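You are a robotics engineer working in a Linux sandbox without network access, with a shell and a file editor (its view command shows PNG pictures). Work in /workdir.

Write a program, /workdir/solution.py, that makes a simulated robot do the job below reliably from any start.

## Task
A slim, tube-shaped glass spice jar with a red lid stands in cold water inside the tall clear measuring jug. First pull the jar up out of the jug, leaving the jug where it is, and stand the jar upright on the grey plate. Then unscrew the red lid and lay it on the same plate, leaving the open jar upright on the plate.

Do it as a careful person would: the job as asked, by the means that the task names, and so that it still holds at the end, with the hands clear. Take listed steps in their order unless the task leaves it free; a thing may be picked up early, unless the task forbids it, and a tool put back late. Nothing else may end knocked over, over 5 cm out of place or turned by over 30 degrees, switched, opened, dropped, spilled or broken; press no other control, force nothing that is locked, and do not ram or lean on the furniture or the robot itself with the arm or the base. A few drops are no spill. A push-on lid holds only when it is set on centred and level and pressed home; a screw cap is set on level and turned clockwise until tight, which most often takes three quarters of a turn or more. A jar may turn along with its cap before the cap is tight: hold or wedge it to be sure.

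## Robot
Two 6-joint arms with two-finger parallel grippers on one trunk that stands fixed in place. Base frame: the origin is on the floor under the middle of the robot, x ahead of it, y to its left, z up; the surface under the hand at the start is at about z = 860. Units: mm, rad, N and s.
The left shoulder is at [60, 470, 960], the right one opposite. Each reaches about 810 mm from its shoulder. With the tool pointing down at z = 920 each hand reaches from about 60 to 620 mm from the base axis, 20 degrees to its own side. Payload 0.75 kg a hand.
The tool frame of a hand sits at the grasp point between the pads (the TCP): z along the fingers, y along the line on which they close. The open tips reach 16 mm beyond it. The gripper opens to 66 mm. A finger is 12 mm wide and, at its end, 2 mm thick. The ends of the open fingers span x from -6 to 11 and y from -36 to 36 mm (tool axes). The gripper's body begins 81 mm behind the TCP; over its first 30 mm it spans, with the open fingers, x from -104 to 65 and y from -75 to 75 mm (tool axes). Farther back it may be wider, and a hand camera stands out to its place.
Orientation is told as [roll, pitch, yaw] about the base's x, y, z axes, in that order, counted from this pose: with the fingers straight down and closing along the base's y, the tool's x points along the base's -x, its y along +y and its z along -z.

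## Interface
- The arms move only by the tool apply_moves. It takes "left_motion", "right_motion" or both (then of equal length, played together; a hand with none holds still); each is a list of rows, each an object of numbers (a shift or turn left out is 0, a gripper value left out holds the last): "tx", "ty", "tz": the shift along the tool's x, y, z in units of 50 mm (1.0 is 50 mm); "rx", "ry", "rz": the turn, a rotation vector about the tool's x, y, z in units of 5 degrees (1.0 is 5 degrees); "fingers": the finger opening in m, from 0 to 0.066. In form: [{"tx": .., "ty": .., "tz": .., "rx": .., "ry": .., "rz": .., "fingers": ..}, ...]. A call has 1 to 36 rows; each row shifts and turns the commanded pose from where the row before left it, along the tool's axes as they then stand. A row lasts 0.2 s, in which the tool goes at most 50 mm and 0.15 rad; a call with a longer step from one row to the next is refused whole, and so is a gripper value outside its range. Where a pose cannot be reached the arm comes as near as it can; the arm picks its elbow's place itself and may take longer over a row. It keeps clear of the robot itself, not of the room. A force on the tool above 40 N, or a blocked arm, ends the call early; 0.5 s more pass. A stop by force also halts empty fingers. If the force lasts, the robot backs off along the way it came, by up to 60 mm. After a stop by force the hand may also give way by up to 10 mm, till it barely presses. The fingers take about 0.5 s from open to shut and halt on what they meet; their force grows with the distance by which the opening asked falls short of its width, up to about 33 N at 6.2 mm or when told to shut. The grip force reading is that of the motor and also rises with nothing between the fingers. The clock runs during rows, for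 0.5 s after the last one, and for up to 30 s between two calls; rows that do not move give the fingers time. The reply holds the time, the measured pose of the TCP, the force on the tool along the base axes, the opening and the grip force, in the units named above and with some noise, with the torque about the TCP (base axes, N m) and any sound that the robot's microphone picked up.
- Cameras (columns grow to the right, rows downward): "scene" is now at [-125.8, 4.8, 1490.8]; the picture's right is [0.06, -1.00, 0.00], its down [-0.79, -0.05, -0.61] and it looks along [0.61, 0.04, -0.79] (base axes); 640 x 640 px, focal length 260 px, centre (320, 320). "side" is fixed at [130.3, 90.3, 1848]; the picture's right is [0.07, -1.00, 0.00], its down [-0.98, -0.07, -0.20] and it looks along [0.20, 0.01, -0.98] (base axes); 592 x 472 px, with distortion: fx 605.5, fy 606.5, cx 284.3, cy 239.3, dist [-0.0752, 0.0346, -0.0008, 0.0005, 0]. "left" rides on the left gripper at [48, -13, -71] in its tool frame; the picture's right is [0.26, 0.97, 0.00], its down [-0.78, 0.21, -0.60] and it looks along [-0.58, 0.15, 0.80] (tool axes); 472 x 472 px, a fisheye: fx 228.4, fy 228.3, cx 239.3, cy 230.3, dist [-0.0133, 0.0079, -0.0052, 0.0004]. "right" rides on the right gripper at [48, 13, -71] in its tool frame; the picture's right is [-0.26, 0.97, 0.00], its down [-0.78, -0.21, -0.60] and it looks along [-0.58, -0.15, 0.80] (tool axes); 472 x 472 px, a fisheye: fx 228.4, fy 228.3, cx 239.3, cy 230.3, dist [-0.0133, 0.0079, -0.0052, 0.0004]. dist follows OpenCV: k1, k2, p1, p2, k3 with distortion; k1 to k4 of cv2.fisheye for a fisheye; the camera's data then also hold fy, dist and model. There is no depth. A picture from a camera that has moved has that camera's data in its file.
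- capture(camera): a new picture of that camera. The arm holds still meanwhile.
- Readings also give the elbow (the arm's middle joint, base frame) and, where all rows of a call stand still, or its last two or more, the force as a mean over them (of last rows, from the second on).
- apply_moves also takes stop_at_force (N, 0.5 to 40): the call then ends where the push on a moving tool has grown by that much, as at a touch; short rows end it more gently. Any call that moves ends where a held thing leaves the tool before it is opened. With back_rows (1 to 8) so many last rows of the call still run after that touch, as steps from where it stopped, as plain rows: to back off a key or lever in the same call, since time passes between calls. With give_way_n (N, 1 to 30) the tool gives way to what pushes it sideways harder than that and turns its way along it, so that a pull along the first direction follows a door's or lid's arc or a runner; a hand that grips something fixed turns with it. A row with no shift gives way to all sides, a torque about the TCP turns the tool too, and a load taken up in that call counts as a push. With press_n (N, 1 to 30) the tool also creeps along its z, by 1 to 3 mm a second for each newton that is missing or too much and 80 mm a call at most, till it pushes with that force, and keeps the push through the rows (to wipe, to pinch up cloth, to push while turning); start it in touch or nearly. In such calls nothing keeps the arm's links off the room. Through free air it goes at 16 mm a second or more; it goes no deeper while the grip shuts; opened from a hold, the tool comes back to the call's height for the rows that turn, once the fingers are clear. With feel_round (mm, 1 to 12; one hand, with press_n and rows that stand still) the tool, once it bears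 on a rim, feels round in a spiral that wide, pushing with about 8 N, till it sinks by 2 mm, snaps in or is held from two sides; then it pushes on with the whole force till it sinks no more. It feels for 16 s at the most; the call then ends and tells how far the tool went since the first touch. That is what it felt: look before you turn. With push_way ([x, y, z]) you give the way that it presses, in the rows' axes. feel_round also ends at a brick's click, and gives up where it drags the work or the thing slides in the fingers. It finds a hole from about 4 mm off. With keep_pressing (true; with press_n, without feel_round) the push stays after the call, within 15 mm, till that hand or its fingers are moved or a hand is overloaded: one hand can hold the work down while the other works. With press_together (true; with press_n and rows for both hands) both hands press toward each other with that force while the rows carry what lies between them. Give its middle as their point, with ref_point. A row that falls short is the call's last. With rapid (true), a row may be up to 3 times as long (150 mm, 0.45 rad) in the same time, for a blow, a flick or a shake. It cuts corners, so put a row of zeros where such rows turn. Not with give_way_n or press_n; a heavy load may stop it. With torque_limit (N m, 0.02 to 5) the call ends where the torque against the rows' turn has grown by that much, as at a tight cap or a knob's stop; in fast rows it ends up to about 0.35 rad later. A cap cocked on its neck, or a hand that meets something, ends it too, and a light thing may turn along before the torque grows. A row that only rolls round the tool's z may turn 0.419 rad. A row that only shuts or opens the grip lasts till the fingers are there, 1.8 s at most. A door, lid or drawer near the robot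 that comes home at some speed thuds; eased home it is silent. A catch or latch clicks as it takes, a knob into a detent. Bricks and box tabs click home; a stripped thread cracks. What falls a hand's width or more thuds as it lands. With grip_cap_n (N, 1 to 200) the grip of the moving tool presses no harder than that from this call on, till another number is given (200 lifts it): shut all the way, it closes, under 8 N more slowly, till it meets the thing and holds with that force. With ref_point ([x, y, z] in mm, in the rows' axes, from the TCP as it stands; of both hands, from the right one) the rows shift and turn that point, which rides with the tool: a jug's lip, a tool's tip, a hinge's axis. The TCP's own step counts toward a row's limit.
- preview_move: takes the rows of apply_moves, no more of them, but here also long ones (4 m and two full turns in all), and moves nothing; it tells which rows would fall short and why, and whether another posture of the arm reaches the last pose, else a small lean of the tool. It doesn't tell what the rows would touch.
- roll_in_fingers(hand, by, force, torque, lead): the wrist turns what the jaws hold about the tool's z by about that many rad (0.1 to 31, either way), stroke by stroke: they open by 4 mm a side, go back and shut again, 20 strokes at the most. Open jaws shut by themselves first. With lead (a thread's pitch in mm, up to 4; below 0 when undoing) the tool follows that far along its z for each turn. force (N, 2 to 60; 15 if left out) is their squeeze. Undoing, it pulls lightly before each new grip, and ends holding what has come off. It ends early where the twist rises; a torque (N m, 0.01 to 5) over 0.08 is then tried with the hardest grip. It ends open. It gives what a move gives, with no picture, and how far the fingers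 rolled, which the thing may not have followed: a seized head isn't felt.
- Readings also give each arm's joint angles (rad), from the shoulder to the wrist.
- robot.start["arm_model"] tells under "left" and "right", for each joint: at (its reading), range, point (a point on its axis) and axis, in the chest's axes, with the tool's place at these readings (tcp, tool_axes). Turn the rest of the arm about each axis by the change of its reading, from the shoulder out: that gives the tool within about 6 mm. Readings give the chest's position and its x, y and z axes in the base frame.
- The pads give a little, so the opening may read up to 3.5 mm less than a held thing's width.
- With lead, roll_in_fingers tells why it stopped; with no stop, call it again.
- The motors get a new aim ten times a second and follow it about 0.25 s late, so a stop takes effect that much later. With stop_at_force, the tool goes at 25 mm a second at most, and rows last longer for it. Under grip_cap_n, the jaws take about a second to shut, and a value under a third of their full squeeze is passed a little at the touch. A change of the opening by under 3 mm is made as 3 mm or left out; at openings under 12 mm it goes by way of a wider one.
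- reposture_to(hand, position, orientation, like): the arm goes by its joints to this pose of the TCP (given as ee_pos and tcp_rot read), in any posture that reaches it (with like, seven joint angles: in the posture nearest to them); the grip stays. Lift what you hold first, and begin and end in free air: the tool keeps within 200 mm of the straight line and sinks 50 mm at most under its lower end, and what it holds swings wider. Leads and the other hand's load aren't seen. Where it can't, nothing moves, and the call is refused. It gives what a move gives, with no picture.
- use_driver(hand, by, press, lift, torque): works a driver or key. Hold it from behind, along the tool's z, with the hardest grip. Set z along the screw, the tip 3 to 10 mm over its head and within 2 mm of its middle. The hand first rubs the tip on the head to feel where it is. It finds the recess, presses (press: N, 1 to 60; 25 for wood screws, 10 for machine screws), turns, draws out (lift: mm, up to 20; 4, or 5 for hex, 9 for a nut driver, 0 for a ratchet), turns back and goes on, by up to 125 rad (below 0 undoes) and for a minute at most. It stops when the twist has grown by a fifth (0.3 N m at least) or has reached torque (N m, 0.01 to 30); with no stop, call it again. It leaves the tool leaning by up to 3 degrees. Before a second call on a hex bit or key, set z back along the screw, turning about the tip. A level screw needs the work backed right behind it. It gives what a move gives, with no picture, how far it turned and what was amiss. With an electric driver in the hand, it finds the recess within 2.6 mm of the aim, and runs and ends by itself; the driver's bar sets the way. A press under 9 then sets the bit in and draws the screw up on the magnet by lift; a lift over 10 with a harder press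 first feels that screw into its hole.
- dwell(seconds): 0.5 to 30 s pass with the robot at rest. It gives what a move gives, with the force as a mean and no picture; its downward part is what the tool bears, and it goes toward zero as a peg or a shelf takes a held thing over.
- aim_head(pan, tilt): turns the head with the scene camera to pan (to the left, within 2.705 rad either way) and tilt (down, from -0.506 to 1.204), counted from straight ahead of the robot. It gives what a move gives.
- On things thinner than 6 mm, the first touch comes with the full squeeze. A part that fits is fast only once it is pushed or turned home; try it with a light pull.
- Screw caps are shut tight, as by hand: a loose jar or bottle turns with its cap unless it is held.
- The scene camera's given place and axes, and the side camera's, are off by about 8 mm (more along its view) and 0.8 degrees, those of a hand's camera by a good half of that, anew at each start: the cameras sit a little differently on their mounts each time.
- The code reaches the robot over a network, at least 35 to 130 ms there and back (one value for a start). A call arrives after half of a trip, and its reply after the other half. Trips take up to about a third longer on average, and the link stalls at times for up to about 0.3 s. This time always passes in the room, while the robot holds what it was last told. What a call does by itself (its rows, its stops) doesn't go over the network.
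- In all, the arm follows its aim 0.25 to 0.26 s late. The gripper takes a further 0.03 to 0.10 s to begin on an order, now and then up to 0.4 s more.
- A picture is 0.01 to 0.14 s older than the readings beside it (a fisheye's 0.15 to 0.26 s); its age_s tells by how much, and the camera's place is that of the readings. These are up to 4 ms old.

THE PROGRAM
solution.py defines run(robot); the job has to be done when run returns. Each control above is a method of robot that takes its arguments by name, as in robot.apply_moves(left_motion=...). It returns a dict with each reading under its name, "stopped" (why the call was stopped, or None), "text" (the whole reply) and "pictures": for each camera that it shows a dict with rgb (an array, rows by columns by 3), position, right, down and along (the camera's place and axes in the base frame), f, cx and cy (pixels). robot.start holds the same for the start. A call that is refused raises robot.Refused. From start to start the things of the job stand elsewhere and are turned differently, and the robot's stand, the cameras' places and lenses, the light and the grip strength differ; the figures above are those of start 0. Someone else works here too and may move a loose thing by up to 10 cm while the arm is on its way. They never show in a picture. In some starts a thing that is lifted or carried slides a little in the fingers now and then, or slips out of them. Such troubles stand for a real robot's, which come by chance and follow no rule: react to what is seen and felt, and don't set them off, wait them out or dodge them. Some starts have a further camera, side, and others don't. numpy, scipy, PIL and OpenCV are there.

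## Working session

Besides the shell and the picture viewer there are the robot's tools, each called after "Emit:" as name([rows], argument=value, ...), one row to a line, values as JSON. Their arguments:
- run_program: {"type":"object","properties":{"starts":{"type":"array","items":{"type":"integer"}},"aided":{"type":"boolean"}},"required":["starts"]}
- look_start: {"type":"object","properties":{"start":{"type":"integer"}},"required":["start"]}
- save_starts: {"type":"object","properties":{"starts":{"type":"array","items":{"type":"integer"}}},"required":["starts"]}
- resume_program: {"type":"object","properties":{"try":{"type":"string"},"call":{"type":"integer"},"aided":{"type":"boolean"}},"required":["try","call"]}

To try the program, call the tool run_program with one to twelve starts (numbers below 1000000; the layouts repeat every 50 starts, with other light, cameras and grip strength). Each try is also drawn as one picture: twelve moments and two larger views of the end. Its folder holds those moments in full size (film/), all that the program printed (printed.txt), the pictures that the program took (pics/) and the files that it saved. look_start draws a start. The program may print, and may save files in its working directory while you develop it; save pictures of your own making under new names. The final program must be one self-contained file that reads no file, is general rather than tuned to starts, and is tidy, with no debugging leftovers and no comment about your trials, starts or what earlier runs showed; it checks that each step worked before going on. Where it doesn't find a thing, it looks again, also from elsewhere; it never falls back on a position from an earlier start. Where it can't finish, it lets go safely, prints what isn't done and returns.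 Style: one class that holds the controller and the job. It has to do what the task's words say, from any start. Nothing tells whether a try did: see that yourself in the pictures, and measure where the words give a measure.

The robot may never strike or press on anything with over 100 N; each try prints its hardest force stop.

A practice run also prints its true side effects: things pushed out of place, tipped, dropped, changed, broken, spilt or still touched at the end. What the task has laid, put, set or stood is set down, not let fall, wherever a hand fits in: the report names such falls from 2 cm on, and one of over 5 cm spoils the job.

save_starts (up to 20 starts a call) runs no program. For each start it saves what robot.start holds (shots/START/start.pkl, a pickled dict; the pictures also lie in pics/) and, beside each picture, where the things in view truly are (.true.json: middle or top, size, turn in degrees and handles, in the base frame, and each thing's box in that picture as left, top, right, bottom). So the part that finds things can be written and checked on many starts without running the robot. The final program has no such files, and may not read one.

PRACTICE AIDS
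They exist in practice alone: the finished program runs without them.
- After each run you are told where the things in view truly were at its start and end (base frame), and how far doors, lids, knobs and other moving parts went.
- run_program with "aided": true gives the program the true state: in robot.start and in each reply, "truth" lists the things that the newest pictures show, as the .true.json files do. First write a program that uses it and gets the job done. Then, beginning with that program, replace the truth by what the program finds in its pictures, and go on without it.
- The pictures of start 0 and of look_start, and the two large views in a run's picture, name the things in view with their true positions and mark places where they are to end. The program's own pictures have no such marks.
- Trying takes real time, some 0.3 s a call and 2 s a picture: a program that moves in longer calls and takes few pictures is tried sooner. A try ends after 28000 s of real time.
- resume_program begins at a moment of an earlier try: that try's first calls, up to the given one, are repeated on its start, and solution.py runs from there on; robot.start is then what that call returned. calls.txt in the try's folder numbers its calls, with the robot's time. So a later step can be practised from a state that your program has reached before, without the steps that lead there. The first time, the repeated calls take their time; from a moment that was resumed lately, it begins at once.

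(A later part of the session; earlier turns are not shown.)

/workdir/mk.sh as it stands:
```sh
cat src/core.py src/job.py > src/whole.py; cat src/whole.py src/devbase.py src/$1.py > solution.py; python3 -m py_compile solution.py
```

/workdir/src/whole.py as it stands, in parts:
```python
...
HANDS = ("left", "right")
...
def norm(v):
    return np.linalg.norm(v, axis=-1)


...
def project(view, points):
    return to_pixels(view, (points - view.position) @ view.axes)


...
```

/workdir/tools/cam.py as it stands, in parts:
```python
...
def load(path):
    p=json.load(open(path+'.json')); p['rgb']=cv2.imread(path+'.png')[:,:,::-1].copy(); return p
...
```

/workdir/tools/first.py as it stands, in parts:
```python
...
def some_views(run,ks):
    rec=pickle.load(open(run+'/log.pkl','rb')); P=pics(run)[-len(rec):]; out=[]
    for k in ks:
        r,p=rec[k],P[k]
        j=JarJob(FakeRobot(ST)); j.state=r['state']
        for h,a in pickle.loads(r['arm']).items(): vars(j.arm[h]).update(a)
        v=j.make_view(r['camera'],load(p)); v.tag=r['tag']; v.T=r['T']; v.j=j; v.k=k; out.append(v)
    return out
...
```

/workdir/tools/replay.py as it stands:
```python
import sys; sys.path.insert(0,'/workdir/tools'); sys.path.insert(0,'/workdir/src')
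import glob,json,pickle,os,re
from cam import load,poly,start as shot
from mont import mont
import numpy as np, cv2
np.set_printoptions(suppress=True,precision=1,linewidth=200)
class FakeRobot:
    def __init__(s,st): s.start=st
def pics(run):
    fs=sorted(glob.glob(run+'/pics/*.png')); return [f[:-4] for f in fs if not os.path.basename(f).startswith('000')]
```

```bash
cd /workdir && ls runs | tail -20; cat tools/brief.sh; cat src/devbase.py; cat src/full.py; ls runs/030_start12237; cat runs/030_start12237/printed.txt | head -40
```

```text
028_start3
028_start5
028_start7
029_start10
029_start17
029_start22
029_start3
029_start39
030_start10133
030_start11024
030_start1204
030_start12237
030_start2412
030_start3619
030_start4827
030_start5036
030_start6306
030_start7513
030_start8720
030_start9929
for d in runs/$1_start*; do echo "== $d $(tail -1 $d/log.txt | cut -c1-60) | $(tail -1 $d/printed.txt | cut -c1-100)"; grep -h "UNFIN\|STOP\|KEY\|MOVED" $d/log.txt | cut -c1-${2:-200}; done


np.set_printoptions(suppress=True,precision=1,linewidth=220)
import pickle,traceback
LOG=open('log.txt','w')
def log(*a): print(*a,file=LOG,flush=True)
def deg(v): return np.degrees(v[:2])
class Dev(JarJob):
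    known=('stopped','text','time','pictures','truth','stops so far')
    def __init__(self,robot,resume=None):
        self.rec=[]; self.T={}; self.tag=''; self.n=0; self.marks={}; self.npic=0
        if resume:
            self.__dict__.update(pickle.loads(pickle.load(open('/workdir/runs/'+resume[0]+'/marks.pkl','rb'))[resume[1]])); self.robot=robot
        else: super().__init__(robot)
        self.take(robot.start)
    def mark(self,name):
        self.state={k:x for k,x in self.state.items() if k not in('pictures','text','truth')}
        self.marks[name]=pickle.dumps({k:v for k,v in vars(self).items() if k not in('robot','marks','rec')}); pickle.dump(self.marks,open('marks.pkl','wb')); log('== MARK',name,'call',self.n,'t',self.state['time']); self.tag=name
    def take(self,r):
        for t in r.get('truth') or []:
            old=self.T.get(t['name'])
            if old and t['name'] in('measuring jug','side plate') and np.linalg.norm(np.subtract(old['centre'],t['centre']))>1.5: log('   MOVED',t['name'],old['centre'],t['centre'],t['yaw'])
            self.T[t['name']]=t
    def call(self,control,**a):
        r=super().call(control,**a); self.take(r); self.n+=1
        if r.get('stopped'): log('   STOP',self.n,r['stopped'])
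        for k,x in r.items():
            if k not in self.known and not k.startswith(('left_','right_','chest','head','stopped')) and 'joints allow' not in k and x is not None: log('   KEY',k,x)
        if control=='roll_in_fingers':
            for h in HANDS: self.show('roll',h)
        return r
    def play(self,hand,rows,**k):
        super().play(hand,rows,**k)
        if getattr(self,'goal',None) is not None: self.errs.append(self.pose(hand)[0]-self.goal)
    def settle(self,hand,position,*a,**k):
        self.goal=position; self.errs=[]
        try: super().settle(hand,position,*a,**k)
        finally: self.goal=None
        log('   settle',hand[0],position,*self.errs,'lead',self.arm[hand].lead)
    def look(self,camera):
        r=self.robot.capture(camera=camera); self.take(r); v=self.make_view(camera,r['pictures'][camera]); self.n+=1
        self.rec.append(dict(camera=camera,state={k:x for k,x in self.state.items() if k not in('pictures','text','truth')},tag=self.tag,T=dict(self.T),arm=pickle.dumps({h:vars(a) for h,a in self.arm.items()})))
        pickle.dump(self.rec,open('log.pkl','wb')); log(f'  look #{len(self.rec)-1}',camera,self.tr())
        return v
    def tr(self):
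        return ' | '.join(f"{n[-3:]} {np.array(self.T[n]['centre'],int)} t{self.T[n]['tilt']} y{self.T[n]['yaw']:.0f}" for n in('lid','saffron jar') if n in self.T)
    def show(self,tag,h):
        p,R=self.pose(h)
        log('  ',tag,h,self.state['time'],p,'z',R[:,2]*57.3,'F',self.state[h+'_contact_force'],'T',self.state[h+'_ft_torque'],'op',self.opening(h),self.state[h+'_gripper_force'],self.tr())
    def fit_red(self,view,top,axis,*a,**k):
        r=super().fit_red(view,top,axis,*a,**k); log('     red',view.camera,top,deg(axis),'->',r[0],deg(r[1]),f'{r[2]:.2f}'); return r
    def fit_plate(self,view,c):
        r=super().fit_plate(view,c); self.pf.append(r); return r
    def set_down(self,hand,spot,*a):
        self.sd=[]; z=self.carrying(hand,spot)[0][2]
        try: super().set_down(hand,spot,*a)
        finally:
            log('   down',hand,' '.join(f'{c-z:.0f}/{p-z:.1f}/{f:.0f}' for c,p,f in self.sd[-8:-1] )); self.sd=None
    def move(self,hand,path,*a):
        super().move(hand,path,*a)
        if getattr(self,'sd',None) is not None: self.sd.append((path[-1][0][2],self.pose(hand)[0][2],self.state[hand+'_contact_force'][2]))
    def see_plate(self,view,*a,**k):
        self.pf=[]; r=super().see_plate(view,*a,**k); 
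        log('     plate',view.camera,r,[round(float(f[1]),2) for f in self.pf],'true',self.T.get('side plate',{}).get('centre')); return r
    def see_water(self,view,top):
        r=super().see_water(view,top); log('     water',None if r is None else r-top); return r
    def ease_to(self,hand,position,*a,**k):
        self.goal=position; self.errs=[]
        try: super().ease_to(hand,position,*a,**k)
        finally: self.goal=None
        log('   ease',hand[0],position,*self.errs,'lead',self.arm[hand].lead)
    def rise(self,hand):
        self.show('rise',hand); super().rise(hand)
    def grip(self,hand,*a,**k):
        try: super().grip(hand,*a,**k)
        finally: self.show('grip',hand)
    def let_go(self,hand,*a):
        self.show('before',hand); super().let_go(hand,*a); self.show('let go',hand)
    def calibrate(self,v):
        super().calibrate(v); log('cal',v.camera,self.arm[v.camera].calibrated,self.arm[v.camera].camera_place)
    def attempt(self,step,tries):
        def f():
            if step.__name__!='clear_hands': self.mark(step.__name__+('_again' if step.__name__ in self.marks else ''))
            try: step()
            except Exception as e:
                log('UNFINISHED',step.__name__,repr(e),' < '.join(fr.name for fr in traceback.extract_tb(e.__traceback__)[::-1])); raise
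        f.__name__=step.__name__
        return super().attempt(step if step.__name__=='clear_hands' else f,tries)
def stages(robot,names,resume=None):
    j=Dev(robot,resume); go=not resume
    for n in names:
        go=go or n==resume[1]
        try:
            if go: j.mark(n); getattr(j,n)()
        except Exception as e: log('UNFINISHED',repr(e),traceback.format_exc()[-600:]); print('UNFINISHED',n,repr(e)); return j
    j.mark('end'); return j
def run(robot):
    j=Dev(robot); j.run(); j.mark('end')
calls.txt
film
film.png
log.pkl
log.txt
marks.pkl
pics
printed.txt
solution.py
Trouble in stand_jar: stopped in row 7 (left hand): the held thing left the tool; the commanded pose is now the measured one
Trouble in stand_jar: stopped in row 13 (left hand): the held thing left the tool; the commanded pose is now the measured one
Trouble in unscrew: stopped in row 10 (right hand): the held thing left the tool; the commanded pose is now the measured one
Trouble in unscrew: the lid is not found
Trouble in unscrew: the lid is not found
Trouble in unscrew: the lid is not found
Not done: unscrew the lid; lay the lid on the plate; leave the open jar upright on the plate.
```

```bash
cd /workdir && grep -v "     red\|     plate" runs/030_start12237/log.txt | cut -c1-260 | head -130
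```

```text
cal left True [ 43.5 -13.9 -69.3]
cal right True [ 45.3   7.5 -70.8]
   rise left 1.9 [ 373.3  270.7 1071.6] z [ -0.5   0.3 -57.3] F [-1.4, 1.5, -0.8] T [0.03, -0.1, 0.04] op 66.1 0.1 lid [352 150 958] t0 y-90 | jar [352 150 914] t0 y-90
   rise right 7.6 [ 286.7  -45.2 1070. ] z [ -0.3  -0.6 -57.3] F [1.7, 3.7, 3.3] T [-0.19, 0.16, 0.0] op 66.1 0.1 lid [352 150 958] t0 y-90 | jar [352 150 914] t0 y-90
== MARK stand_jar call 7 t 15.2
  look #0 scene lid [352 150 958] t0 y-90 | jar [352 150 914] t0 y-90
  look #1 scene lid [352 150 958] t0 y-90 | jar [352 150 914] t0 y-90
   settle l [ 337.8  171.2 1077. ] [-0.4  0.5  5.4] lead [ 0.4 -0.5 -5.4]
  look #2 left lid [352 150 958] t0 y-90 | jar [352 150 914] t0 y-90
   settle l [ 346.1  145.  1036.2] [ 1.9  0.4 -0.4] lead [-1.5 -0.9 -5. ]
  look #3 left lid [352 150 958] t0 y-90 | jar [352 150 914] t0 y-90
     water [ -4.5  -3.  -57. ]
   settle l [351.8 146.3 989.2] [ 1.2 -0.6  1.2] lead [-2.7 -0.3 -6.2]
  look #4 left lid [352 150 958] t0 y-90 | jar [352 150 914] t0 y-90
   settle l [353.8 147.7 987.5] [-0.8 -0.2  0.2] lead [-1.9 -0.1 -6.4]
  look #5 left lid [352 150 958] t0 y-90 | jar [352 150 914] t0 y-90
   settle l [353.6 147.1 977.5] [-0.3 -0.5 -0.7] lead [-1.6  0.3 -5.7]
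  look #6 left lid [352 150 958] t0 y-90 | jar [352 150 914] t0 y-90
   ease l [353.4 147.1 970.6] [-0.6 -0.1  0. ] lead [-1.6  0.3 -5.7]
   grip left 34.8 [353.2 147.  970.1] z [ -0.8  -7.2 -56.8] F [7.2, -6.6, 13.2] T [0.51, 0.19, -0.04] op 38.1 33.1 lid [352 150 958] t0 y-90 | jar [352 150 914] t0 y-90
   STOP 25 stopped in row 7 (left hand): the held thing left the tool; the commanded pose is now the measured one
UNFINISHED stand_jar Unfinished('stopped in row 7 (left hand): the held thing left the tool; the commanded pose is now the measured one') play < play < settle < settle < lift < pull_out < stand_jar < f
   rise left 40.1 [ 357.5  150.  1034.8] z [ -2.4  -6.  -56.9] F [1.0, 0.1, 1.4] T [-0.1, -0.02, -0.01] op 45.9 0.1 lid [347 147 958] t0 y-89 | jar [347 147 914] t0 y-89
== MARK stand_jar_again call 32 t 47.4
  look #7 scene lid [347 147 958] t0 y-89 | jar [347 147 914] t0 y-89
  look #8 scene lid [347 147 958] t0 y-89 | jar [347 147 914] t0 y-89
   settle l [ 333.8  163.6 1092. ] [-0.   1.1  6.7] lead [ 0.  -1.1 -6.7]
  look #9 left lid [347 147 958] t0 y-89 | jar [347 147 914] t0 y-89
   settle l [ 340.6  141.1 1035.4] [0.3 0.3 0.1] lead [-0.3 -1.4 -6.8]
  look #10 left lid [347 147 958] t0 y-89 | jar [347 147 914] t0 y-89
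     water [  0.    1.5 -57. ]
   settle l [ 346.2  145.8 1030.1] [ 1.  -1.9 -0.4] lead [-1.3  0.5 -6.3]
  look #11 left lid [347 147 958] t0 y-89 | jar [347 147 914] t0 y-89
   settle l [339.7 139.3 992.2] [0.4 0.4 0.3] lead [-1.7  0.  -6.6]
  look #12 left lid [347 147 958] t0 y-89 | jar [347 147 914] t0 y-89
   settle l [340.8 139.6 986.7] [-0.7 -0.4  0.8] lead [-1.   0.4 -7.4]
  look #13 left lid [347 147 958] t0 y-89 | jar [347 147 914] t0 y-89
   ease l [340.1 139.4 967.6] [-0.6 -0.6  2.2] [-0.2 -1.7  1.6] [ 0.3 -2.2  1.3] lead [ -0.2   2.7 -11.2]
   grip left 69.5 [340.2 138.  968. ] z [ -8.1  -7.4 -56.2] F [5.3, -6.3, 14.3] T [0.03, -0.3, -0.1] op 37.2 33.8 lid [349 145 959] t2 y-89 | jar [348 146 914] t2 y-89
   STOP 50 stopped in row 13 (left hand): the held thing left the tool; the commanded pose is now the measured one
   KEY heard thud
UNFINISHED stand_jar Unfinished('stopped in row 13 (left hand): the held thing left the tool; the commanded pose is now the measured one') play < play < settle < settle < lift < pull_out < stand_jar < f
== MARK stand_jar_again call 56 t 83.0
  look #14 scene lid [352 181 955] t28 y-95 | jar [355 160 915] t28 y-95
  look #15 scene lid [352 181 955] t28 y-95 | jar [355 160 915] t28 y-95
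   settle l [ 336.1  193.  1107. ] [0.  1.  5.2] lead [-0.  -1.  -5.2]
  look #16 left lid [352 181 955] t28 y-95 | jar [355 160 915] t28 y-95
   settle l [ 344.2  174.  1035.5] [ 0.4 -0.9  2. ] lead [-0.4 -0.1 -7.2]
  look #17 left lid [352 181 955] t28 y-95 | jar [355 160 915] t28 y-95
     water [  0. -33. -57.]
   settle l [ 350.5  181.  1032.9] [-0.1 -1.8 -1.1] lead [-0.3  1.7 -6.1]
  look #18 left lid [352 181 955] t28 y-95 | jar [355 160 915] t28 y-95
   settle l [349.2 185.  992.9] [ 0.6 -0.1  0.8] lead [-0.9  1.8 -6.8]
  look #19 left lid [350 181 955] t28 y-97 | jar [354 160 915] t28 y-97
   settle l [347.  185.6 983.6] [-0.3 -0.8  1.1] lead [-0.6  2.6 -7.9]
  look #20 left lid [347 180 955] t28 y-99 | jar [352 160 915] t28 y-99
   MOVED measuring jug [368.0, 150.0, 933.0] [367.0, 155.0, 935.0] 0.0
   ease l [342.2 185.3 964.6] [0.7 0.5 1.4] lead [-0.6  2.6 -7.9]
   MOVED measuring jug [367.0, 155.0, 935.0] [366.0, 154.0, 932.0] -1.0
   grip left 106.8 [342.6 186.2 963.6] z [ -7.3  19.7 -53.3] F [0.5, -0.3, 7.7] T [-0.17, -0.04, 0.02] op 38.6 32.8 lid [345 185 953] t31 y-111 | jar [350 163 915] t31 y-111
   settle l [ 349.7  181.3 1117.1] [-1.8  3.1 -2.7] lead [ 1.2 -0.4 -5.2]
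  look #21 left lid [ 359  112 1110] t4 y104 | jar [ 357  114 1065] t4 y104
   settle l [ 268.9  222.7 1137.2] [-2.   1.4 -1. ] lead [ 3.1 -1.9 -4.2]
  look #22 scene lid [ 272  219 1125] t2 y104 | jar [ 271  219 1081] t2 y104
   settle l [ 200.4   66.5 1061.2] [ 3.2 -1.1  1. ] lead [-0.1 -0.8 -5.3]
  look #23 left lid [ 200   61 1044] t5 y48 | jar [ 200   65 1000] t5 y48
   settle r [ 182.1  -19.1 1036.7] [-2.5 -2.5 -6.1] [ 0.2 -0.8 -0.6] lead [2.4 3.3 6.6]
  look #24 right lid [ 200   61 1043] t5 y48 | jar [199  65 999] t5 y48
   settle r [ 192.6   18.7 1015.8] [-0.3 -0.2 -0.4] lead [2.6 3.5 7. ]
  look #25 right lid [ 199   61 1042] t5 y48 | jar [199  65 998] t5 y48
   ease r [ 202.9   59.6 1005.6] [ 1.3  0.3 -1.9] lead [2.6 3.5 7. ]
   grip right 141.5 [ 204.2   60.4 1003.8] z [ 14.1  54.5 -10.9] F [-4.6, -12.1, 0.4] T [0.48, -0.07, -0.01] op 40.9 32.8 lid [ 200   61 1042] t5 y48 | jar [200  65 997] t5 y48
   before left 141.5 [ 203.4   65.8 1059.7] z [-11.2 -43.  -36.2] F [-0.7, 3.5, 0.2] T [-0.01, 0.03, 0.04] op 38.4 33.5 lid [ 200   61 1042] t5 y48 | jar [200  65 997] t5 y48
   let go left 142.7 [ 203.1   65.9 1059.7] z [-11.3 -43.  -36.2] F [-5.5, 7.2, -4.2] T [-0.15, -0.18, 0.22] op 66.1 0.0 lid [ 200   61 1042] t5 y48 | jar [200  66 997] t5 y48
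   rise left 142.7 [ 203.1   65.9 1059.7] z [-11.3 -43.  -36.2] F [-5.5, 7.2, -4.2] T [-0.15, -0.18, 0.22] op 66.1 0.0 lid [ 200   61 1042] t5 y48 | jar [200  66 997] t5 y48
   settle r [ 288.  -111.3  964.4] [-1.2  0.5 -0.1] lead [3.9 3.  7.1]
  look #26 right lid [ 283 -108 1001] t1 y35 | jar [ 282 -109  957] t1 y35
  look #27 scene lid [ 283 -108 1001] t1 y35 | jar [ 282 -109  957] t1 y35
   settle r [ 418.6 -152.2  961.1] [-0.5  1.5  0.3] lead [4.3 1.5 6.9]
  look #28 scene lid [ 413 -146  998] t1 y19 | jar [ 413 -147  954] t1 y19
   before right 170.7 [ 423.4 -150.4  924.4] z [ 41.6  36.3 -15.3] F [3.2, 1.5, -0.1] T [0.45, -0.39, 0.02] op 39.5 28.0 lid [ 418 -146  961] t1 y19 | jar [ 418 -146  916] t1 y19
   let go right 172.3 [ 422.9 -151.3  922.2] z [ 41.6  36.  -15.9] F [3.6, 1.9, -2.1] T [0.26, -0.32, 0.1] op 66.1 0.1 lid [ 418 -147  961] t0 y18 | jar [ 418 -147  916] t0 y18
   down right 9/12.6/7 6/10.5/7 3/6.5/7 0/3.7/7 -3/1.4/8 -6/1.3/9 -9/1.4/12
   settle r [ 392.4 -158.2 1107.1] [-0.3  1.8 -0.8] lead [ 0.3 -1.8  0.8]
  look #29 right lid [ 418 -147  961] t0 y18 | jar [ 418 -147  916] t0 y18
== MARK unscrew call 119 t 183.7
   settle r [ 416.8 -141.4 1035.9] [-0.6 -0.7 -2.9] lead [ 0.9 -1.1  3.7]
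  look #30 right lid [ 418 -147  961] t0 y18 | jar [ 418 -147  916] t0 y18
   settle r [ 420.9 -141.1  984.9] [ 0.  -0.3  1.4] lead [ 0.8 -0.8  2.3]
  look #31 right lid [ 418 -147  961] t0 y18 | jar [ 418 -147  916] t0 y18
   ease r [ 419.2 -143.4  939.2] [ 0.5 -1.3  1.5] [ 0.2 -1.4 -0.6] lead [0.4 0.5 0.8]
   grip right 194.7 [ 419.3 -144.7  938.4] z [ -0.2  -0.4 -57.3] F [-10.0, -9.1, 1.5] T [0.31, -0.33, 0.01] op 42.3 33.2 lid [ 419 -147  961] t0 y18 | jar [ 419 -147  916] t0 y18
   STOP 128 stopped in row 10 (right hand): the held thing left the tool; the commanded pose is now the measured one
UNFINISHED unscrew Unfinished('stopped in row 10 (right hand): the held thing left the tool; the commanded pose is now the measured one') play < play < settle < settle < lift < pick_up < hold_jar < unscrew < f
   rise right 202.9 [ 419.6 -144.9 1043.8] z [ -0.6  -0.8 -57.3] F [-7.4, -6.9, -5.6] T [0.18, -0.07, 0.0] op 46.2 0.0 lid [ 483 -221  898] t83 y44 | jar [ 452 -189  893] t83 y44
== MARK unscrew_again call 135 t 208.9
  look #32 scene lid [ 483 -221  898] t83 y44 | jar [ 452 -189  893] t83 y44
  look #33 side lid [ 483 -221  898] t83 y44 | jar [ 452 -189  893] t83 y44
   settle l [ 342.7  217.6 1150. ] [-2.3 -0.6 -0.5] lead [ 2.2 -0.2 -4.8]
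  look #34 left lid [ 483 -221  898] t83 y44 | jar [ 452 -189  893] t83 y44
   settle r [ 342.7 -217.6 1150. ] [-2.5 -1.4  8.3] [0.6 0.8 0.3] lead [ 1.9  0.6 -8.6]
  look #35 right lid [ 483 -221  898] t83 y44 | jar [ 452 -189  893] t83 y44
   settle l [ 341.8   37.3 1151.5] [ 0.4  0.3 -1.1] lead [ 1.8 -0.5 -3.6]
  look #36 left lid [ 483 -221  898] t83 y44 | jar [ 452 -189  893] t83 y44
   settle r [ 341.8  -37.3 1151.5] [-1.8 -0.3  1.5] lead [  3.6   0.9 -10.1]
  look #37 right lid [ 483 -221  898] t83 y44 | jar [ 452 -189  893] t83 y44
   settle l [ 432.4  127.8 1151.4] [-0.   0.5 -0.2] lead [ 1.8 -1.1 -3.4]
  look #38 left lid [ 483 -221  898] t83 y44 | jar [ 452 -189  893] t83 y44
   settle r [ 432.4 -127.8 1151.4] [ 0.6 -0.2 -0. ] lead [  3.1   1.2 -10.1]
  look #39 right lid [ 483 -221  898] t83 y44 | jar [ 452 -189  893] t83 y44
UNFINISHED unscrew Unfinished('the lid is not found') find_lid < hold_jar < unscrew < f
== MARK unscrew_again call 167 t 258.4
  look #40 scene lid [ 483 -221  898] t83 y44 | jar [ 452 -189  893] t83 y44
  look #41 side lid [ 483 -221  898] t83 y44 | jar [ 452 -189  893] t83 y44
   settle l [ 342.7  217.6 1150. ] [ 0.2 -0.7  0.2] lead [ 1.6 -0.3 -3.6]
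  look #42 left lid [ 483 -221  898] t83 y44 | jar [ 452 -189  893] t83 y44
   settle r [ 342.7 -217.6 1150. ] [ 0.2  0.7 -3. ] lead [ 2.9  0.5 -7.1]
  look #43 right lid [ 483 -221  898] t83 y44 | jar [ 452 -189  893] t83 y44
   settle l [ 341.8   37.3 1151.5] [0.4 0.4 2.2] lead [ 1.2 -0.8 -5.8]
  look #44 left lid [ 483 -221  898] t83 y44 | jar [ 452 -189  893] t83 y44
   settle r [ 341.8  -37.3 1151.5] [-1.3  0.4  3.6] lead [  4.2   0.1 -10.6]
  look #45 right lid [ 483 -221  898] t83 y44 | jar [ 452 -189  893] t83 y44
   settle l [ 432.4  127.8 1151.4] [ 0.6  0.8 -1.3] lead [ 0.7 -1.6 -4.5]
  look #46 left lid [ 483 -221  898] t83 y44 | jar [ 452 -189  893] t83 y44
   settle r [ 432.4 -127.8 1151.4] [ 0.6  0.2 -0.3] lead [  3.6  -0.1 -10.3]
  look #47 right lid [ 483 -221  898] t83 y44 | jar [ 452 -189  893] t83 y44
UNFINISHED unscrew Unfinished('the lid is not found') find_lid < hold_jar < unscrew < f
== MARK unscrew_again call 198 t 306.2
  look #48 scene lid [ 483 -221  898] t83 y44 | jar [ 452 -189  893] t83 y44
  look #49 side lid [ 483 -221  898] t83 y44 | jar [ 452 -189  893] t83 y44
```

View /workdir/runs/030_start12237/film.png

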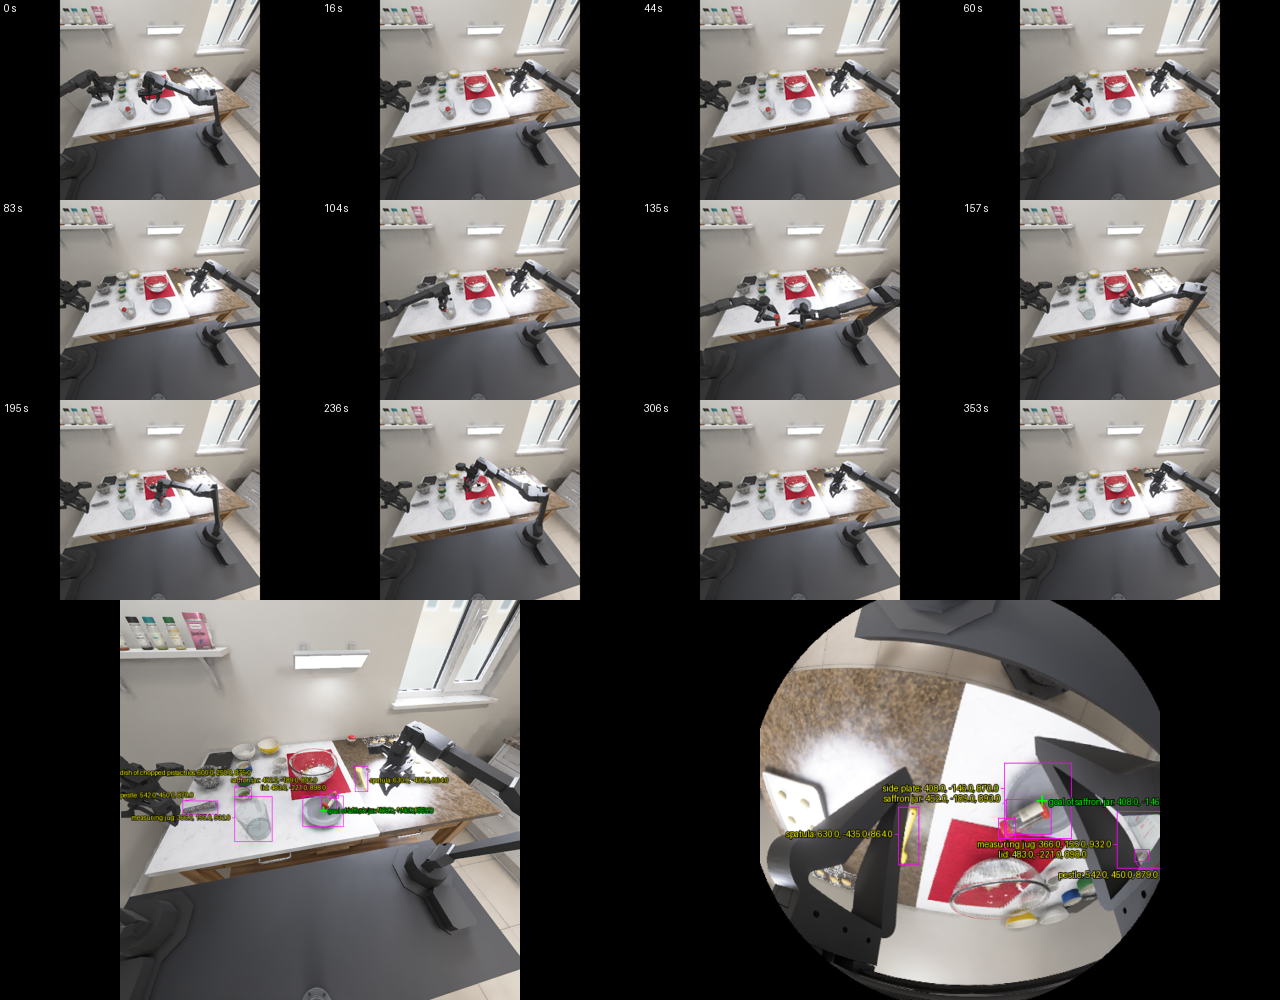

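```bash
cd /workdir && cat tools/rv.py tools/first.py; cat src/exp10.py; cat src/exp12.py; ls runs/030_start12237/pics | head -5; grep -h MOVED runs/0[12][0-9]_*/log.txt runs/030*/log.txt | awk '{print}' | python3 -c "
import sys,re
import numpy as np
for l in sys.stdin:
    a=re.findall(r'\[([^\]]*)\]',l)
    p,q=[np.array(eval(x)) for x in a[:2]]
    if np.linalg.norm(p-q)>8: print(l.strip())
"
```

```text
import sys; sys.path.insert(0,'/workdir/tools')
from replay import *
import importlib
from whole import *
from types import SimpleNamespace
def views(run,J=None):
    s=int(run.split('start')[-1])%50
    rec=pickle.load(open(run+'/log.pkl','rb')); P=pics(run)[-len(rec):]
    out=[]
    for r,p in zip(rec,P):
        j=(J or JarJob)(FakeRobot(ST)); j.state=r['state']
        for h,a in pickle.loads(r['arm']).items(): vars(j.arm[h]).update(a)
        v=j.make_view(r['camera'],load(p)); v.tag=r['tag']; v.T=r['T']; v.j=j; v.path=p; out.append(v)
    return out
ST=shot(0)
def bgr(v,k=1): return cv2.resize(v.rgb[:,:,::-1].astype(np.uint8),None,fx=k,fy=k,interpolation=cv2.INTER_CUBIC)
import sys; sys.path[:0]=['/workdir/tools','/workdir/src']
from rv import *
import glob,os
def some_views(run,ks):
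    rec=pickle.load(open(run+'/log.pkl','rb')); P=pics(run)[-len(rec):]; out=[]
    for k in ks:
        r,p=rec[k],P[k]
        j=JarJob(FakeRobot(ST)); j.state=r['state']
        for h,a in pickle.loads(r['arm']).items(): vars(j.arm[h]).update(a)
        v=j.make_view(r['camera'],load(p)); v.tag=r['tag']; v.T=r['T']; v.j=j; v.k=k; out.append(v)
    return out
def first_hand(run,n=2):
    rec=pickle.load(open(run+'/log.pkl','rb')); k=[i for i,r in enumerate(rec) if r['camera'] in HANDS][:n]
    return some_views(run,k)
def run(robot):
    j=Dev(robot,('016_start566','stand_jar_again')); j.plumb=UP.copy(); j.jug=None
    j.fixed_cameras={'scene':np.array([-125,0,1490.])}; j.state.update(robot.start)
    for a in j.arm.values(): a.load=None
    for h in HANDS: j.forget_aim(h)
    try:
        hand,top=j.find_lid(967.); j.pull_out(hand,top)
    except Unfinished as e:
        log('UNFINISHED',repr(e),' < '.join(fr.name for fr in traceback.extract_tb(e.__traceback__)[::-1])); j.clear_hands()
    j.mark('end')
def make_state(j,ang,kind):
    hand,top=j.find_lid(967.); top,_=j.look_into_jug(hand,top); c=top.copy()
    h=turn(UP*np.clip(ang,-2.5,2.5))@j.outward(hand,top)
    def pp(point,lean): return j.reaching(hand,point-h*14*lean,leaning(h,lean,j.plumb))
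    log('angle',np.degrees(ang),kind)
    j.fingers(hand,45); top,_=j.close_in(hand,top,[UP],lambda p:pp(p,.1),[(55,3,45),(28,2,45)]); j.ease_to(hand,*pp(top+UP*6,.1)); j.fingers(hand,0)
    if kind=='lean':
        g=c-h*10; j.move(hand,[pp(top+UP*18,.1),pp(g+UP*18,.1),pp(g+UP*5,.1)],5.); j.fingers(hand,45); j.fingers(hand,0,4)
        j.move(hand,[pp(c+h*35+UP*9,.3)],4.)
    else:
        g=c+h*kind; j.move(hand,[pp(top+UP*18,.1),pp(g+UP*18,.1),pp(g+UP*5,.1)],5.)
    j.fingers(hand,45); j.rise(hand); j.fingers(hand,66); j.withdraw(hand); j.jug=None
def run(robot):
    j=Dev(robot)
    for hand in HANDS: j.make_view(hand,robot.start["pictures"][hand])
    j.clear_hands()
    rng=np.random.default_rng(int(abs(robot.start['right_ee_pos'][0]*100)))
    j.mark('make'); make_state(j,rng.uniform(-np.pi,np.pi),['lean','lean',25,12][rng.integers(4)]); log('MADE',j.tr(),j.T['measuring jug']['centre'],j.T['measuring jug']['yaw'])
    j.attempt(j.stand_jar,3)
    j.mark('end')
000_left.json
000_left.png
000_right.json
000_right.png
000_scene.json
MOVED measuring jug [418.0, 141.0, 932.0] [429.0, 130.0, 932.0] -13.0
MOVED measuring jug [429.0, 130.0, 932.0] [419.0, 139.0, 1097.0] -12.0
MOVED measuring jug [419.0, 139.0, 1097.0] [423.0, 138.0, 1106.0] -11.0
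MOVED measuring jug [423.0, 137.0, 1106.0] [319.0, 249.0, 1112.0] -11.0
MOVED measuring jug [319.0, 249.0, 1112.0] [261.0, 153.0, 1104.0] -68.0
MOVED measuring jug [260.0, 152.0, 1104.0] [232.0, 41.0, 1027.0] -70.0
MOVED measuring jug [231.0, 41.0, 1025.0] [156.0, 68.0, 897.0] -84.0
MOVED measuring jug [156.0, 68.0, 897.0] [149.0, 64.0, 895.0] -89.0
MOVED measuring jug [149.0, 64.0, 895.0] [404.0, 133.0, 932.0] 0.0
MOVED measuring jug [400.0, 131.0, 934.0] [399.0, 124.0, 939.0] 2.0
MOVED measuring jug [399.0, 125.0, 938.0] [399.0, 134.0, 932.0] 4.0
MOVED measuring jug [149.0, 64.0, 895.0] [404.0, 133.0, 932.0] 0.0
MOVED measuring jug [149.0, 64.0, 895.0] [404.0, 133.0, 932.0] 0.0
MOVED measuring jug [149.0, 64.0, 895.0] [404.0, 133.0, 932.0] 0.0
MOVED measuring jug [404.0, 134.0, 932.0] [397.0, 131.0, 935.0] 5.0
MOVED measuring jug [149.0, 64.0, 895.0] [404.0, 133.0, 932.0] 0.0
MOVED measuring jug [149.0, 64.0, 895.0] [404.0, 133.0, 932.0] 0.0
MOVED measuring jug [455.0, 44.0, 932.0] [438.0, 47.0, 934.0] -19.0
MOVED measuring jug [438.0, 47.0, 934.0] [438.0, 55.0, 932.0] -17.0
MOVED measuring jug [504.0, 217.0, 932.0] [508.0, 205.0, 932.0] 8.0
MOVED measuring jug [407.0, 86.0, 935.0] [397.0, 84.0, 932.0] -8.0
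MOVED measuring jug [398.0, 83.0, 932.0] [387.0, 83.0, 936.0] -8.0
MOVED measuring jug [386.0, 84.0, 936.0] [379.0, 86.0, 932.0] -4.0
MOVED measuring jug [376.0, 89.0, 932.0] [368.0, 86.0, 936.0] -4.0
MOVED measuring jug [366.0, 77.0, 932.0] [357.0, 79.0, 935.0] -8.0
MOVED measuring jug [358.0, 80.0, 935.0] [352.0, 73.0, 932.0] -16.0
MOVED measuring jug [351.0, 69.0, 933.0] [346.0, 76.0, 933.0] -16.0
MOVED measuring jug [454.0, 60.0, 932.0] [447.0, 66.0, 932.0] -10.0
MOVED measuring jug [447.0, 66.0, 932.0] [452.0, 72.0, 934.0] -9.0
MOVED measuring jug [452.0, 72.0, 934.0] [457.0, 83.0, 932.0] 0.0
MOVED measuring jug [411.0, 75.0, 936.0] [398.0, 82.0, 932.0] 9.0
```

```bash
cd /workdir && sh mk.sh full && python3 - <<'E'
import sys; sys.path[:0]=['/workdir/tools','/workdir/src']
from first import *
V=some_views('runs/030_start12237',[32,33,35,37,39])
ims=[]
for v in V:
    c=project(v,np.array([452,-189,893.]))
    r=60 if v.camera not in HANDS else 90
    im=cv2.getRectSubPix(v.rgb[:,:,::-1].astype(np.uint8),(2*r,2*r),tuple(c)); red=cv2.getRectSubPix((np.clip(v.red*400,0,255)).astype(np.uint8),(2*r,2*r),tuple(c))
    ims.append(np.vstack([cv2.resize(im,(360,360),interpolation=cv2.INTER_CUBIC),cv2.cvtColor(cv2.resize(red,(360,360)),cv2.COLOR_GRAY2BGR)]))
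cv2.imwrite('out/m.png',np.hstack(ims))
E
```

```text
(no output)
```

View /workdir/out/m.png

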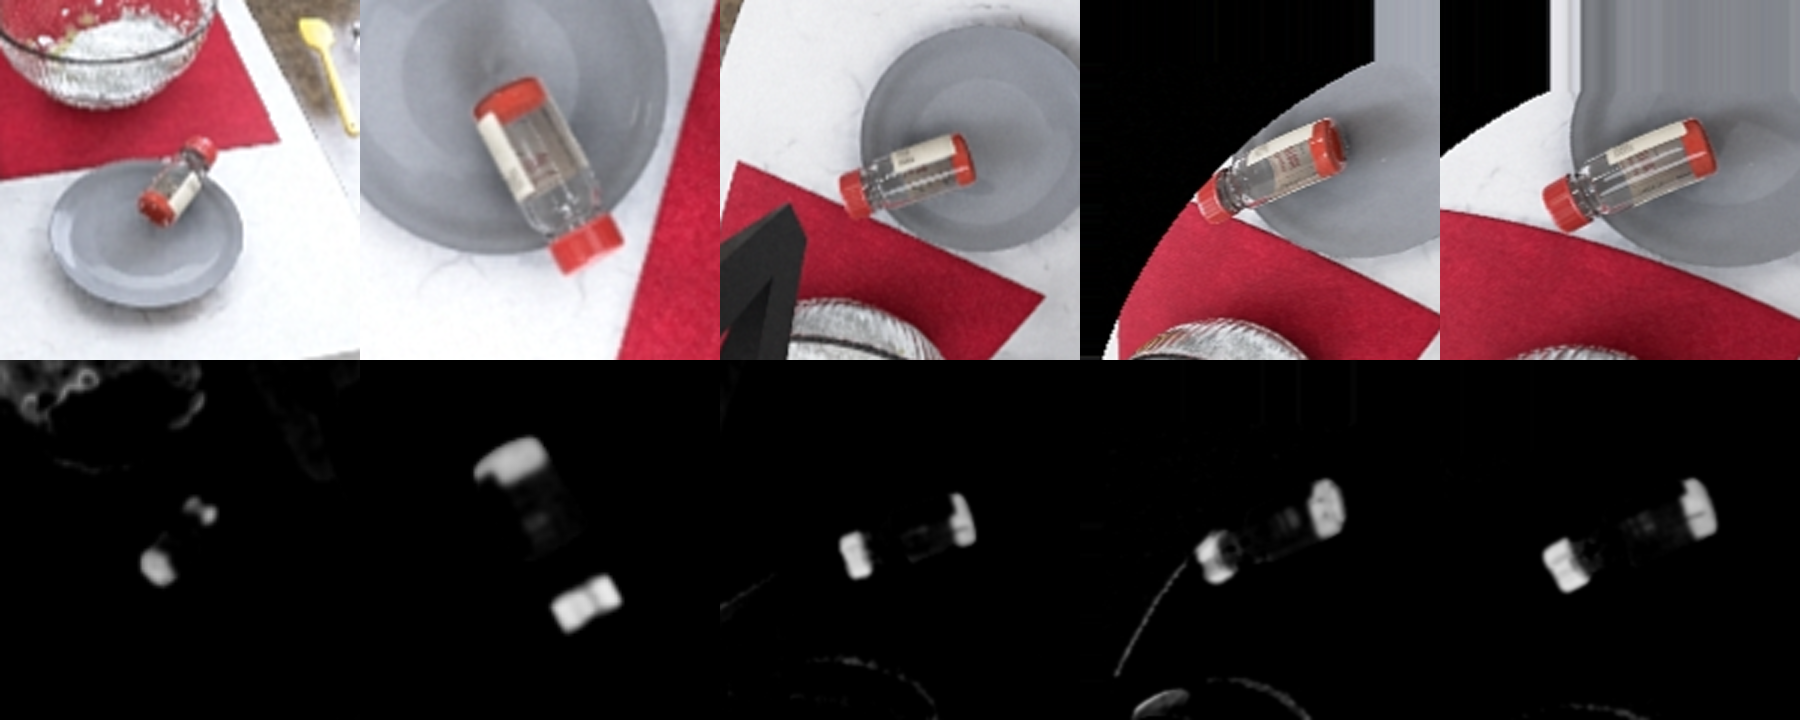

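```bash
cd /workdir && python3 - <<'E'
import json,glob,numpy as np
np.set_printoptions(suppress=True,precision=0)
rows=[]
for s in range(40):
    T={}
    for f in glob.glob(f'shots/{s}/pics/*.true.json'):
        d=json.load(open(f))
        for t in (d if isinstance(d,list) else d.get('things',d.get('truth',[]))): T[t['name']]=t
    if s==0:
        for n,t in T.items(): print(n,{k:v for k,v in t.items() if k not in('name','box')})
    p=np.array(T['side plate']['centre']); j=np.array(T['measuring jug']['centre'])
    oth=sorted((np.linalg.norm((np.array(t['centre'])-p)[:2]),n) for n,t in T.items() if n not in('side plate','lid','saffron jar','measuring jug'))
    dr=np.hypot(p[0]-60,p[1]+470); dl=np.hypot(p[0]-60,p[1]-470)
    print(s,p[:2],'jug',j[:2],int(np.linalg.norm((p-j)[:2])),'dR',int(dr),'dL',int(dl),[(int(a),n[:10]) for a,n in oth[:3]])
E
```

```text
saffron jar {'centre': [381.0, 200.0, 914.0], 'size': [43.0, 43.0, 100.0], 'yaw': -90.0, 'tilt': 0, 'foot_top_z': [864.0, 964.0]}
side plate {'centre': [384.0, -5.0, 870.0], 'size': [200.0, 197.0, 20.0], 'yaw': 97.0, 'tilt': 0, 'foot_top_z': [860.0, 880.0]}
lid {'centre': [381.0, 200.0, 958.0], 'size': [39.0, 39.0, 18.0], 'yaw': -90.0, 'tilt': 0, 'foot_top_z': [949.0, 967.0]}
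measuring jug {'centre': [396.0, 200.0, 932.0], 'size': [173.0, 120.0, 145.0], 'yaw': 0.0, 'tilt': 0, 'foot_top_z': [860.0, 1005.0], 'handles': [[476.0, 200.0, 940.0]]}
pestle {'centre': [571.0, 500.0, 879.0], 'size': [151.0, 39.0, 39.0], 'yaw': -82.0, 'tilt': 0, 'foot_top_z': [860.0, 899.0], 'handles': [[567.0, 530.0, 876.0]]}
linen drawer {'centre': [513.0, -520.0, 742.0], 'handles': [[300.0, -520.0, 760.0]], 'moves': 'slides', 'axis': [-1.0, 0.0, 0.0], 'now': 0.0, 'shut_open': [0.0, 340.0]}
dish of chopped pistachios {'centre': [650.0, 300.0, 875.0], 'size': [85.0, 83.0, 30.0], 'yaw': -90.0, 'tilt': 0, 'foot_top_z': [860.0, 890.0]}
spatula {'centre': [680.0, -385.0, 864.0], 'size': [240.0, 40.0, 9.0], 'yaw': -8.0, 'tilt': 3, 'foot_top_z': [858.0, 870.0]}
teaspoon {'centre': [690.0, -445.0, 867.0], 'size': [140.0, 29.0, 14.0], 'yaw': -5.0, 'tilt': 0, 'foot_top_z': [860.0, 874.0], 'handles': [[671.0, -443.0, 867.0]]}
nankhatai round {'centre': [650.0, -705.0, 873.0], 'size': [37.0, 37.0, 19.0], 'yaw': 10.0, 'tilt': 0, 'foot_top_z': [864.0, 883.0]}
utensil drawer {'centre': [513.0, 160.0, 742.0], 'handles': [[300.0, 160.0, 760.0]], 'moves': 'slides', 'axis': [-1.0, 0.0, 0.0], 'now': 0.0, 'shut_open': [0.0, 340.0]}
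ramekin of semolina {'centre': [770.0, 310.0, 883.0], 'size': [90.0, 88.0, 46.0], 'yaw': -90.0, 'tilt': 0, 'foot_top_z': [860.0, 906.0]}
pinch bowl {'centre': [713.0, 89.0, 881.0], 'size': [64.0, 63.0, 42.0], 'yaw': -90.0, 'tilt': 0, 'foot_top_z': [860.0, 902.0]}
0 [384.  -5.] jug [396. 200.] 205 dR 566 dL 574 [(209, 'utensil dr'), (342, 'pinch bowl'), (404, 'dish of ch')]
1 [394. -65.] jug [455. 190.] 262 dR 524 dL 630 [(405, 'dish of ch')]
2 [459.  11.] jug [505. 214.] 208 dR 624 dL 608 [(143, 'utensil dr'), (339, 'dish of ch'), (521, 'spatula')]
3 [ 437. -189.] jug [455.  66.] 255 dR 470 dL 759 [(260, 'utensil dr'), (443, 'dish of ch')]
4 [ 408. -278.] jug [455. 104.] 384 dR 397 dL 824 []
5 [ 427. -252.] jug [423. 100.] 352 dR 426 dL 809 [(323, 'utensil dr'), (504, 'dish of ch')]
6 [ 449. -134.] jug [505. 117.] 257 dR 514 dL 718 [(269, 'utensil dr'), (458, 'dish of ch')]
7 [ 422. -123.] jug [455. 187.] 311 dR 501 dL 694 [(250, 'utensil dr'), (437, 'dish of ch'), (517, 'ramekin of')]
8 [ 387. -175.] jug [455.  59.] 243 dR 440 dL 723 []
9 [456. -32.] jug [411. 150.] 187 dR 590 dL 639 [(153, 'utensil dr'), (342, 'dish of ch'), (499, 'pestle')]
10 [ 407. -157.] jug [455. 191.] 351 dR 467 dL 716 [(287, 'utensil dr'), (474, 'dish of ch')]
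11 [ 398. -212.] jug [455.  62.] 279 dR 425 dL 761 [(295, 'utensil dr'), (482, 'dish of ch'), (619, 'pestle')]
12 [ 476. -135.] jug [447. 100.] 236 dR 534 dL 734 [(213, 'utensil dr'), (402, 'dish of ch'), (554, 'pestle')]
13 [ 457. -247.] jug [476. 150.] 397 dR 455 dL 819 [(372, 'utensil dr')]
14 [ 460. -139.] jug [505. 260.] 401 dR 519 dL 728 [(365, 'spatula'), (394, 'linen draw'), (414, 'teaspoon')]
15 [ 461. -244.] jug [453. 100.] 344 dR 460 dL 818 []
16 [ 373. -119.] jug [405. 134.] 255 dR 470 dL 667 [(293, 'utensil dr'), (476, 'dish of ch')]
17 [457. -13.] jug [505. 250.] 267 dR 605 dL 625 [(396, 'dish of ch'), (605, 'pestle')]
18 [ 384. -233.] jug [405. 142.] 375 dR 401 dL 774 [(303, 'utensil dr'), (356, 'pinch bowl'), (483, 'dish of ch')]
19 [ 380. -232.] jug [423. 150.] 384 dR 398 dL 771 [(366, 'utensil dr'), (552, 'dish of ch'), (715, 'pestle')]
20 [ 405. -124.] jug [410. 200.] 324 dR 488 dL 686 [(303, 'utensil dr')]
21 [ 328. -228.] jug [405.  82.] 319 dR 361 dL 747 [(363, 'utensil dr'), (549, 'dish of ch')]
22 [401. -50.] jug [425. 150.] 201 dR 541 dL 621 [(195, 'utensil dr')]
23 [ 387. -154.] jug [455.  65.] 229 dR 454 dL 704 [(248, 'utensil dr'), (441, 'dish of ch')]
24 [ 402. -158.] jug [455. 113.] 276 dR 462 dL 715 [(290, 'utensil dr'), (477, 'dish of ch'), (614, 'pestle')]
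25 [463. -55.] jug [446. 150.] 205 dR 578 dL 661 []
26 [378.  46.] jug [405. 243.] 198 dR 606 dL 530 [(142, 'utensil dr'), (337, 'dish of ch'), (499, 'spatula')]
27 [ 421. -270.] jug [455.  84.] 355 dR 412 dL 823 []
28 [404.  40.] jug [455. 255.] 220 dR 615 dL 550 [(357, 'dish of ch'), (506, 'spatula'), (562, 'pestle')]
29 [456. -95.] jug [455. 148.] 243 dR 545 dL 689 [(165, 'utensil dr'), (353, 'dish of ch'), (570, 'pestle')]
30 [ 387. -113.] jug [455. 261.] 380 dR 484 dL 668 [(300, 'utensil dr'), (399, 'spatula'), (426, 'linen draw')]
31 [455. -47.] jug [505. 166.] 218 dR 578 dL 650 [(233, 'utensil dr'), (424, 'dish of ch'), (560, 'pestle')]
32 [ 416. -208.] jug [455. 118.] 328 dR 442 dL 765 [(332, 'utensil dr'), (386, 'pinch bowl'), (514, 'dish of ch')]
33 [399. -61.] jug [455. 153.] 221 dR 531 dL 629 []
34 [ 424. -144.] jug [505. 136.] 291 dR 488 dL 713 [(334, 'utensil dr')]
35 [ 365. -250.] jug [405. 101.] 353 dR 376 dL 781 [(373, 'utensil dr'), (415, 'pinch bowl'), (552, 'dish of ch')]
36 [ 438. -150.] jug [455.  78.] 228 dR 495 dL 726 [(222, 'utensil dr'), (409, 'dish of ch')]
37 [ 408. -146.] jug [367. 150.] 298 dR 475 dL 707 [(261, 'utensil dr'), (315, 'pinch bowl'), (440, 'dish of ch')]
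38 [ 426. -213.] jug [455. 116.] 330 dR 447 dL 774 [(334, 'utensil dr')]
39 [ 402. -346.] jug [455.  44.] 393 dR 363 dL 884 []
```

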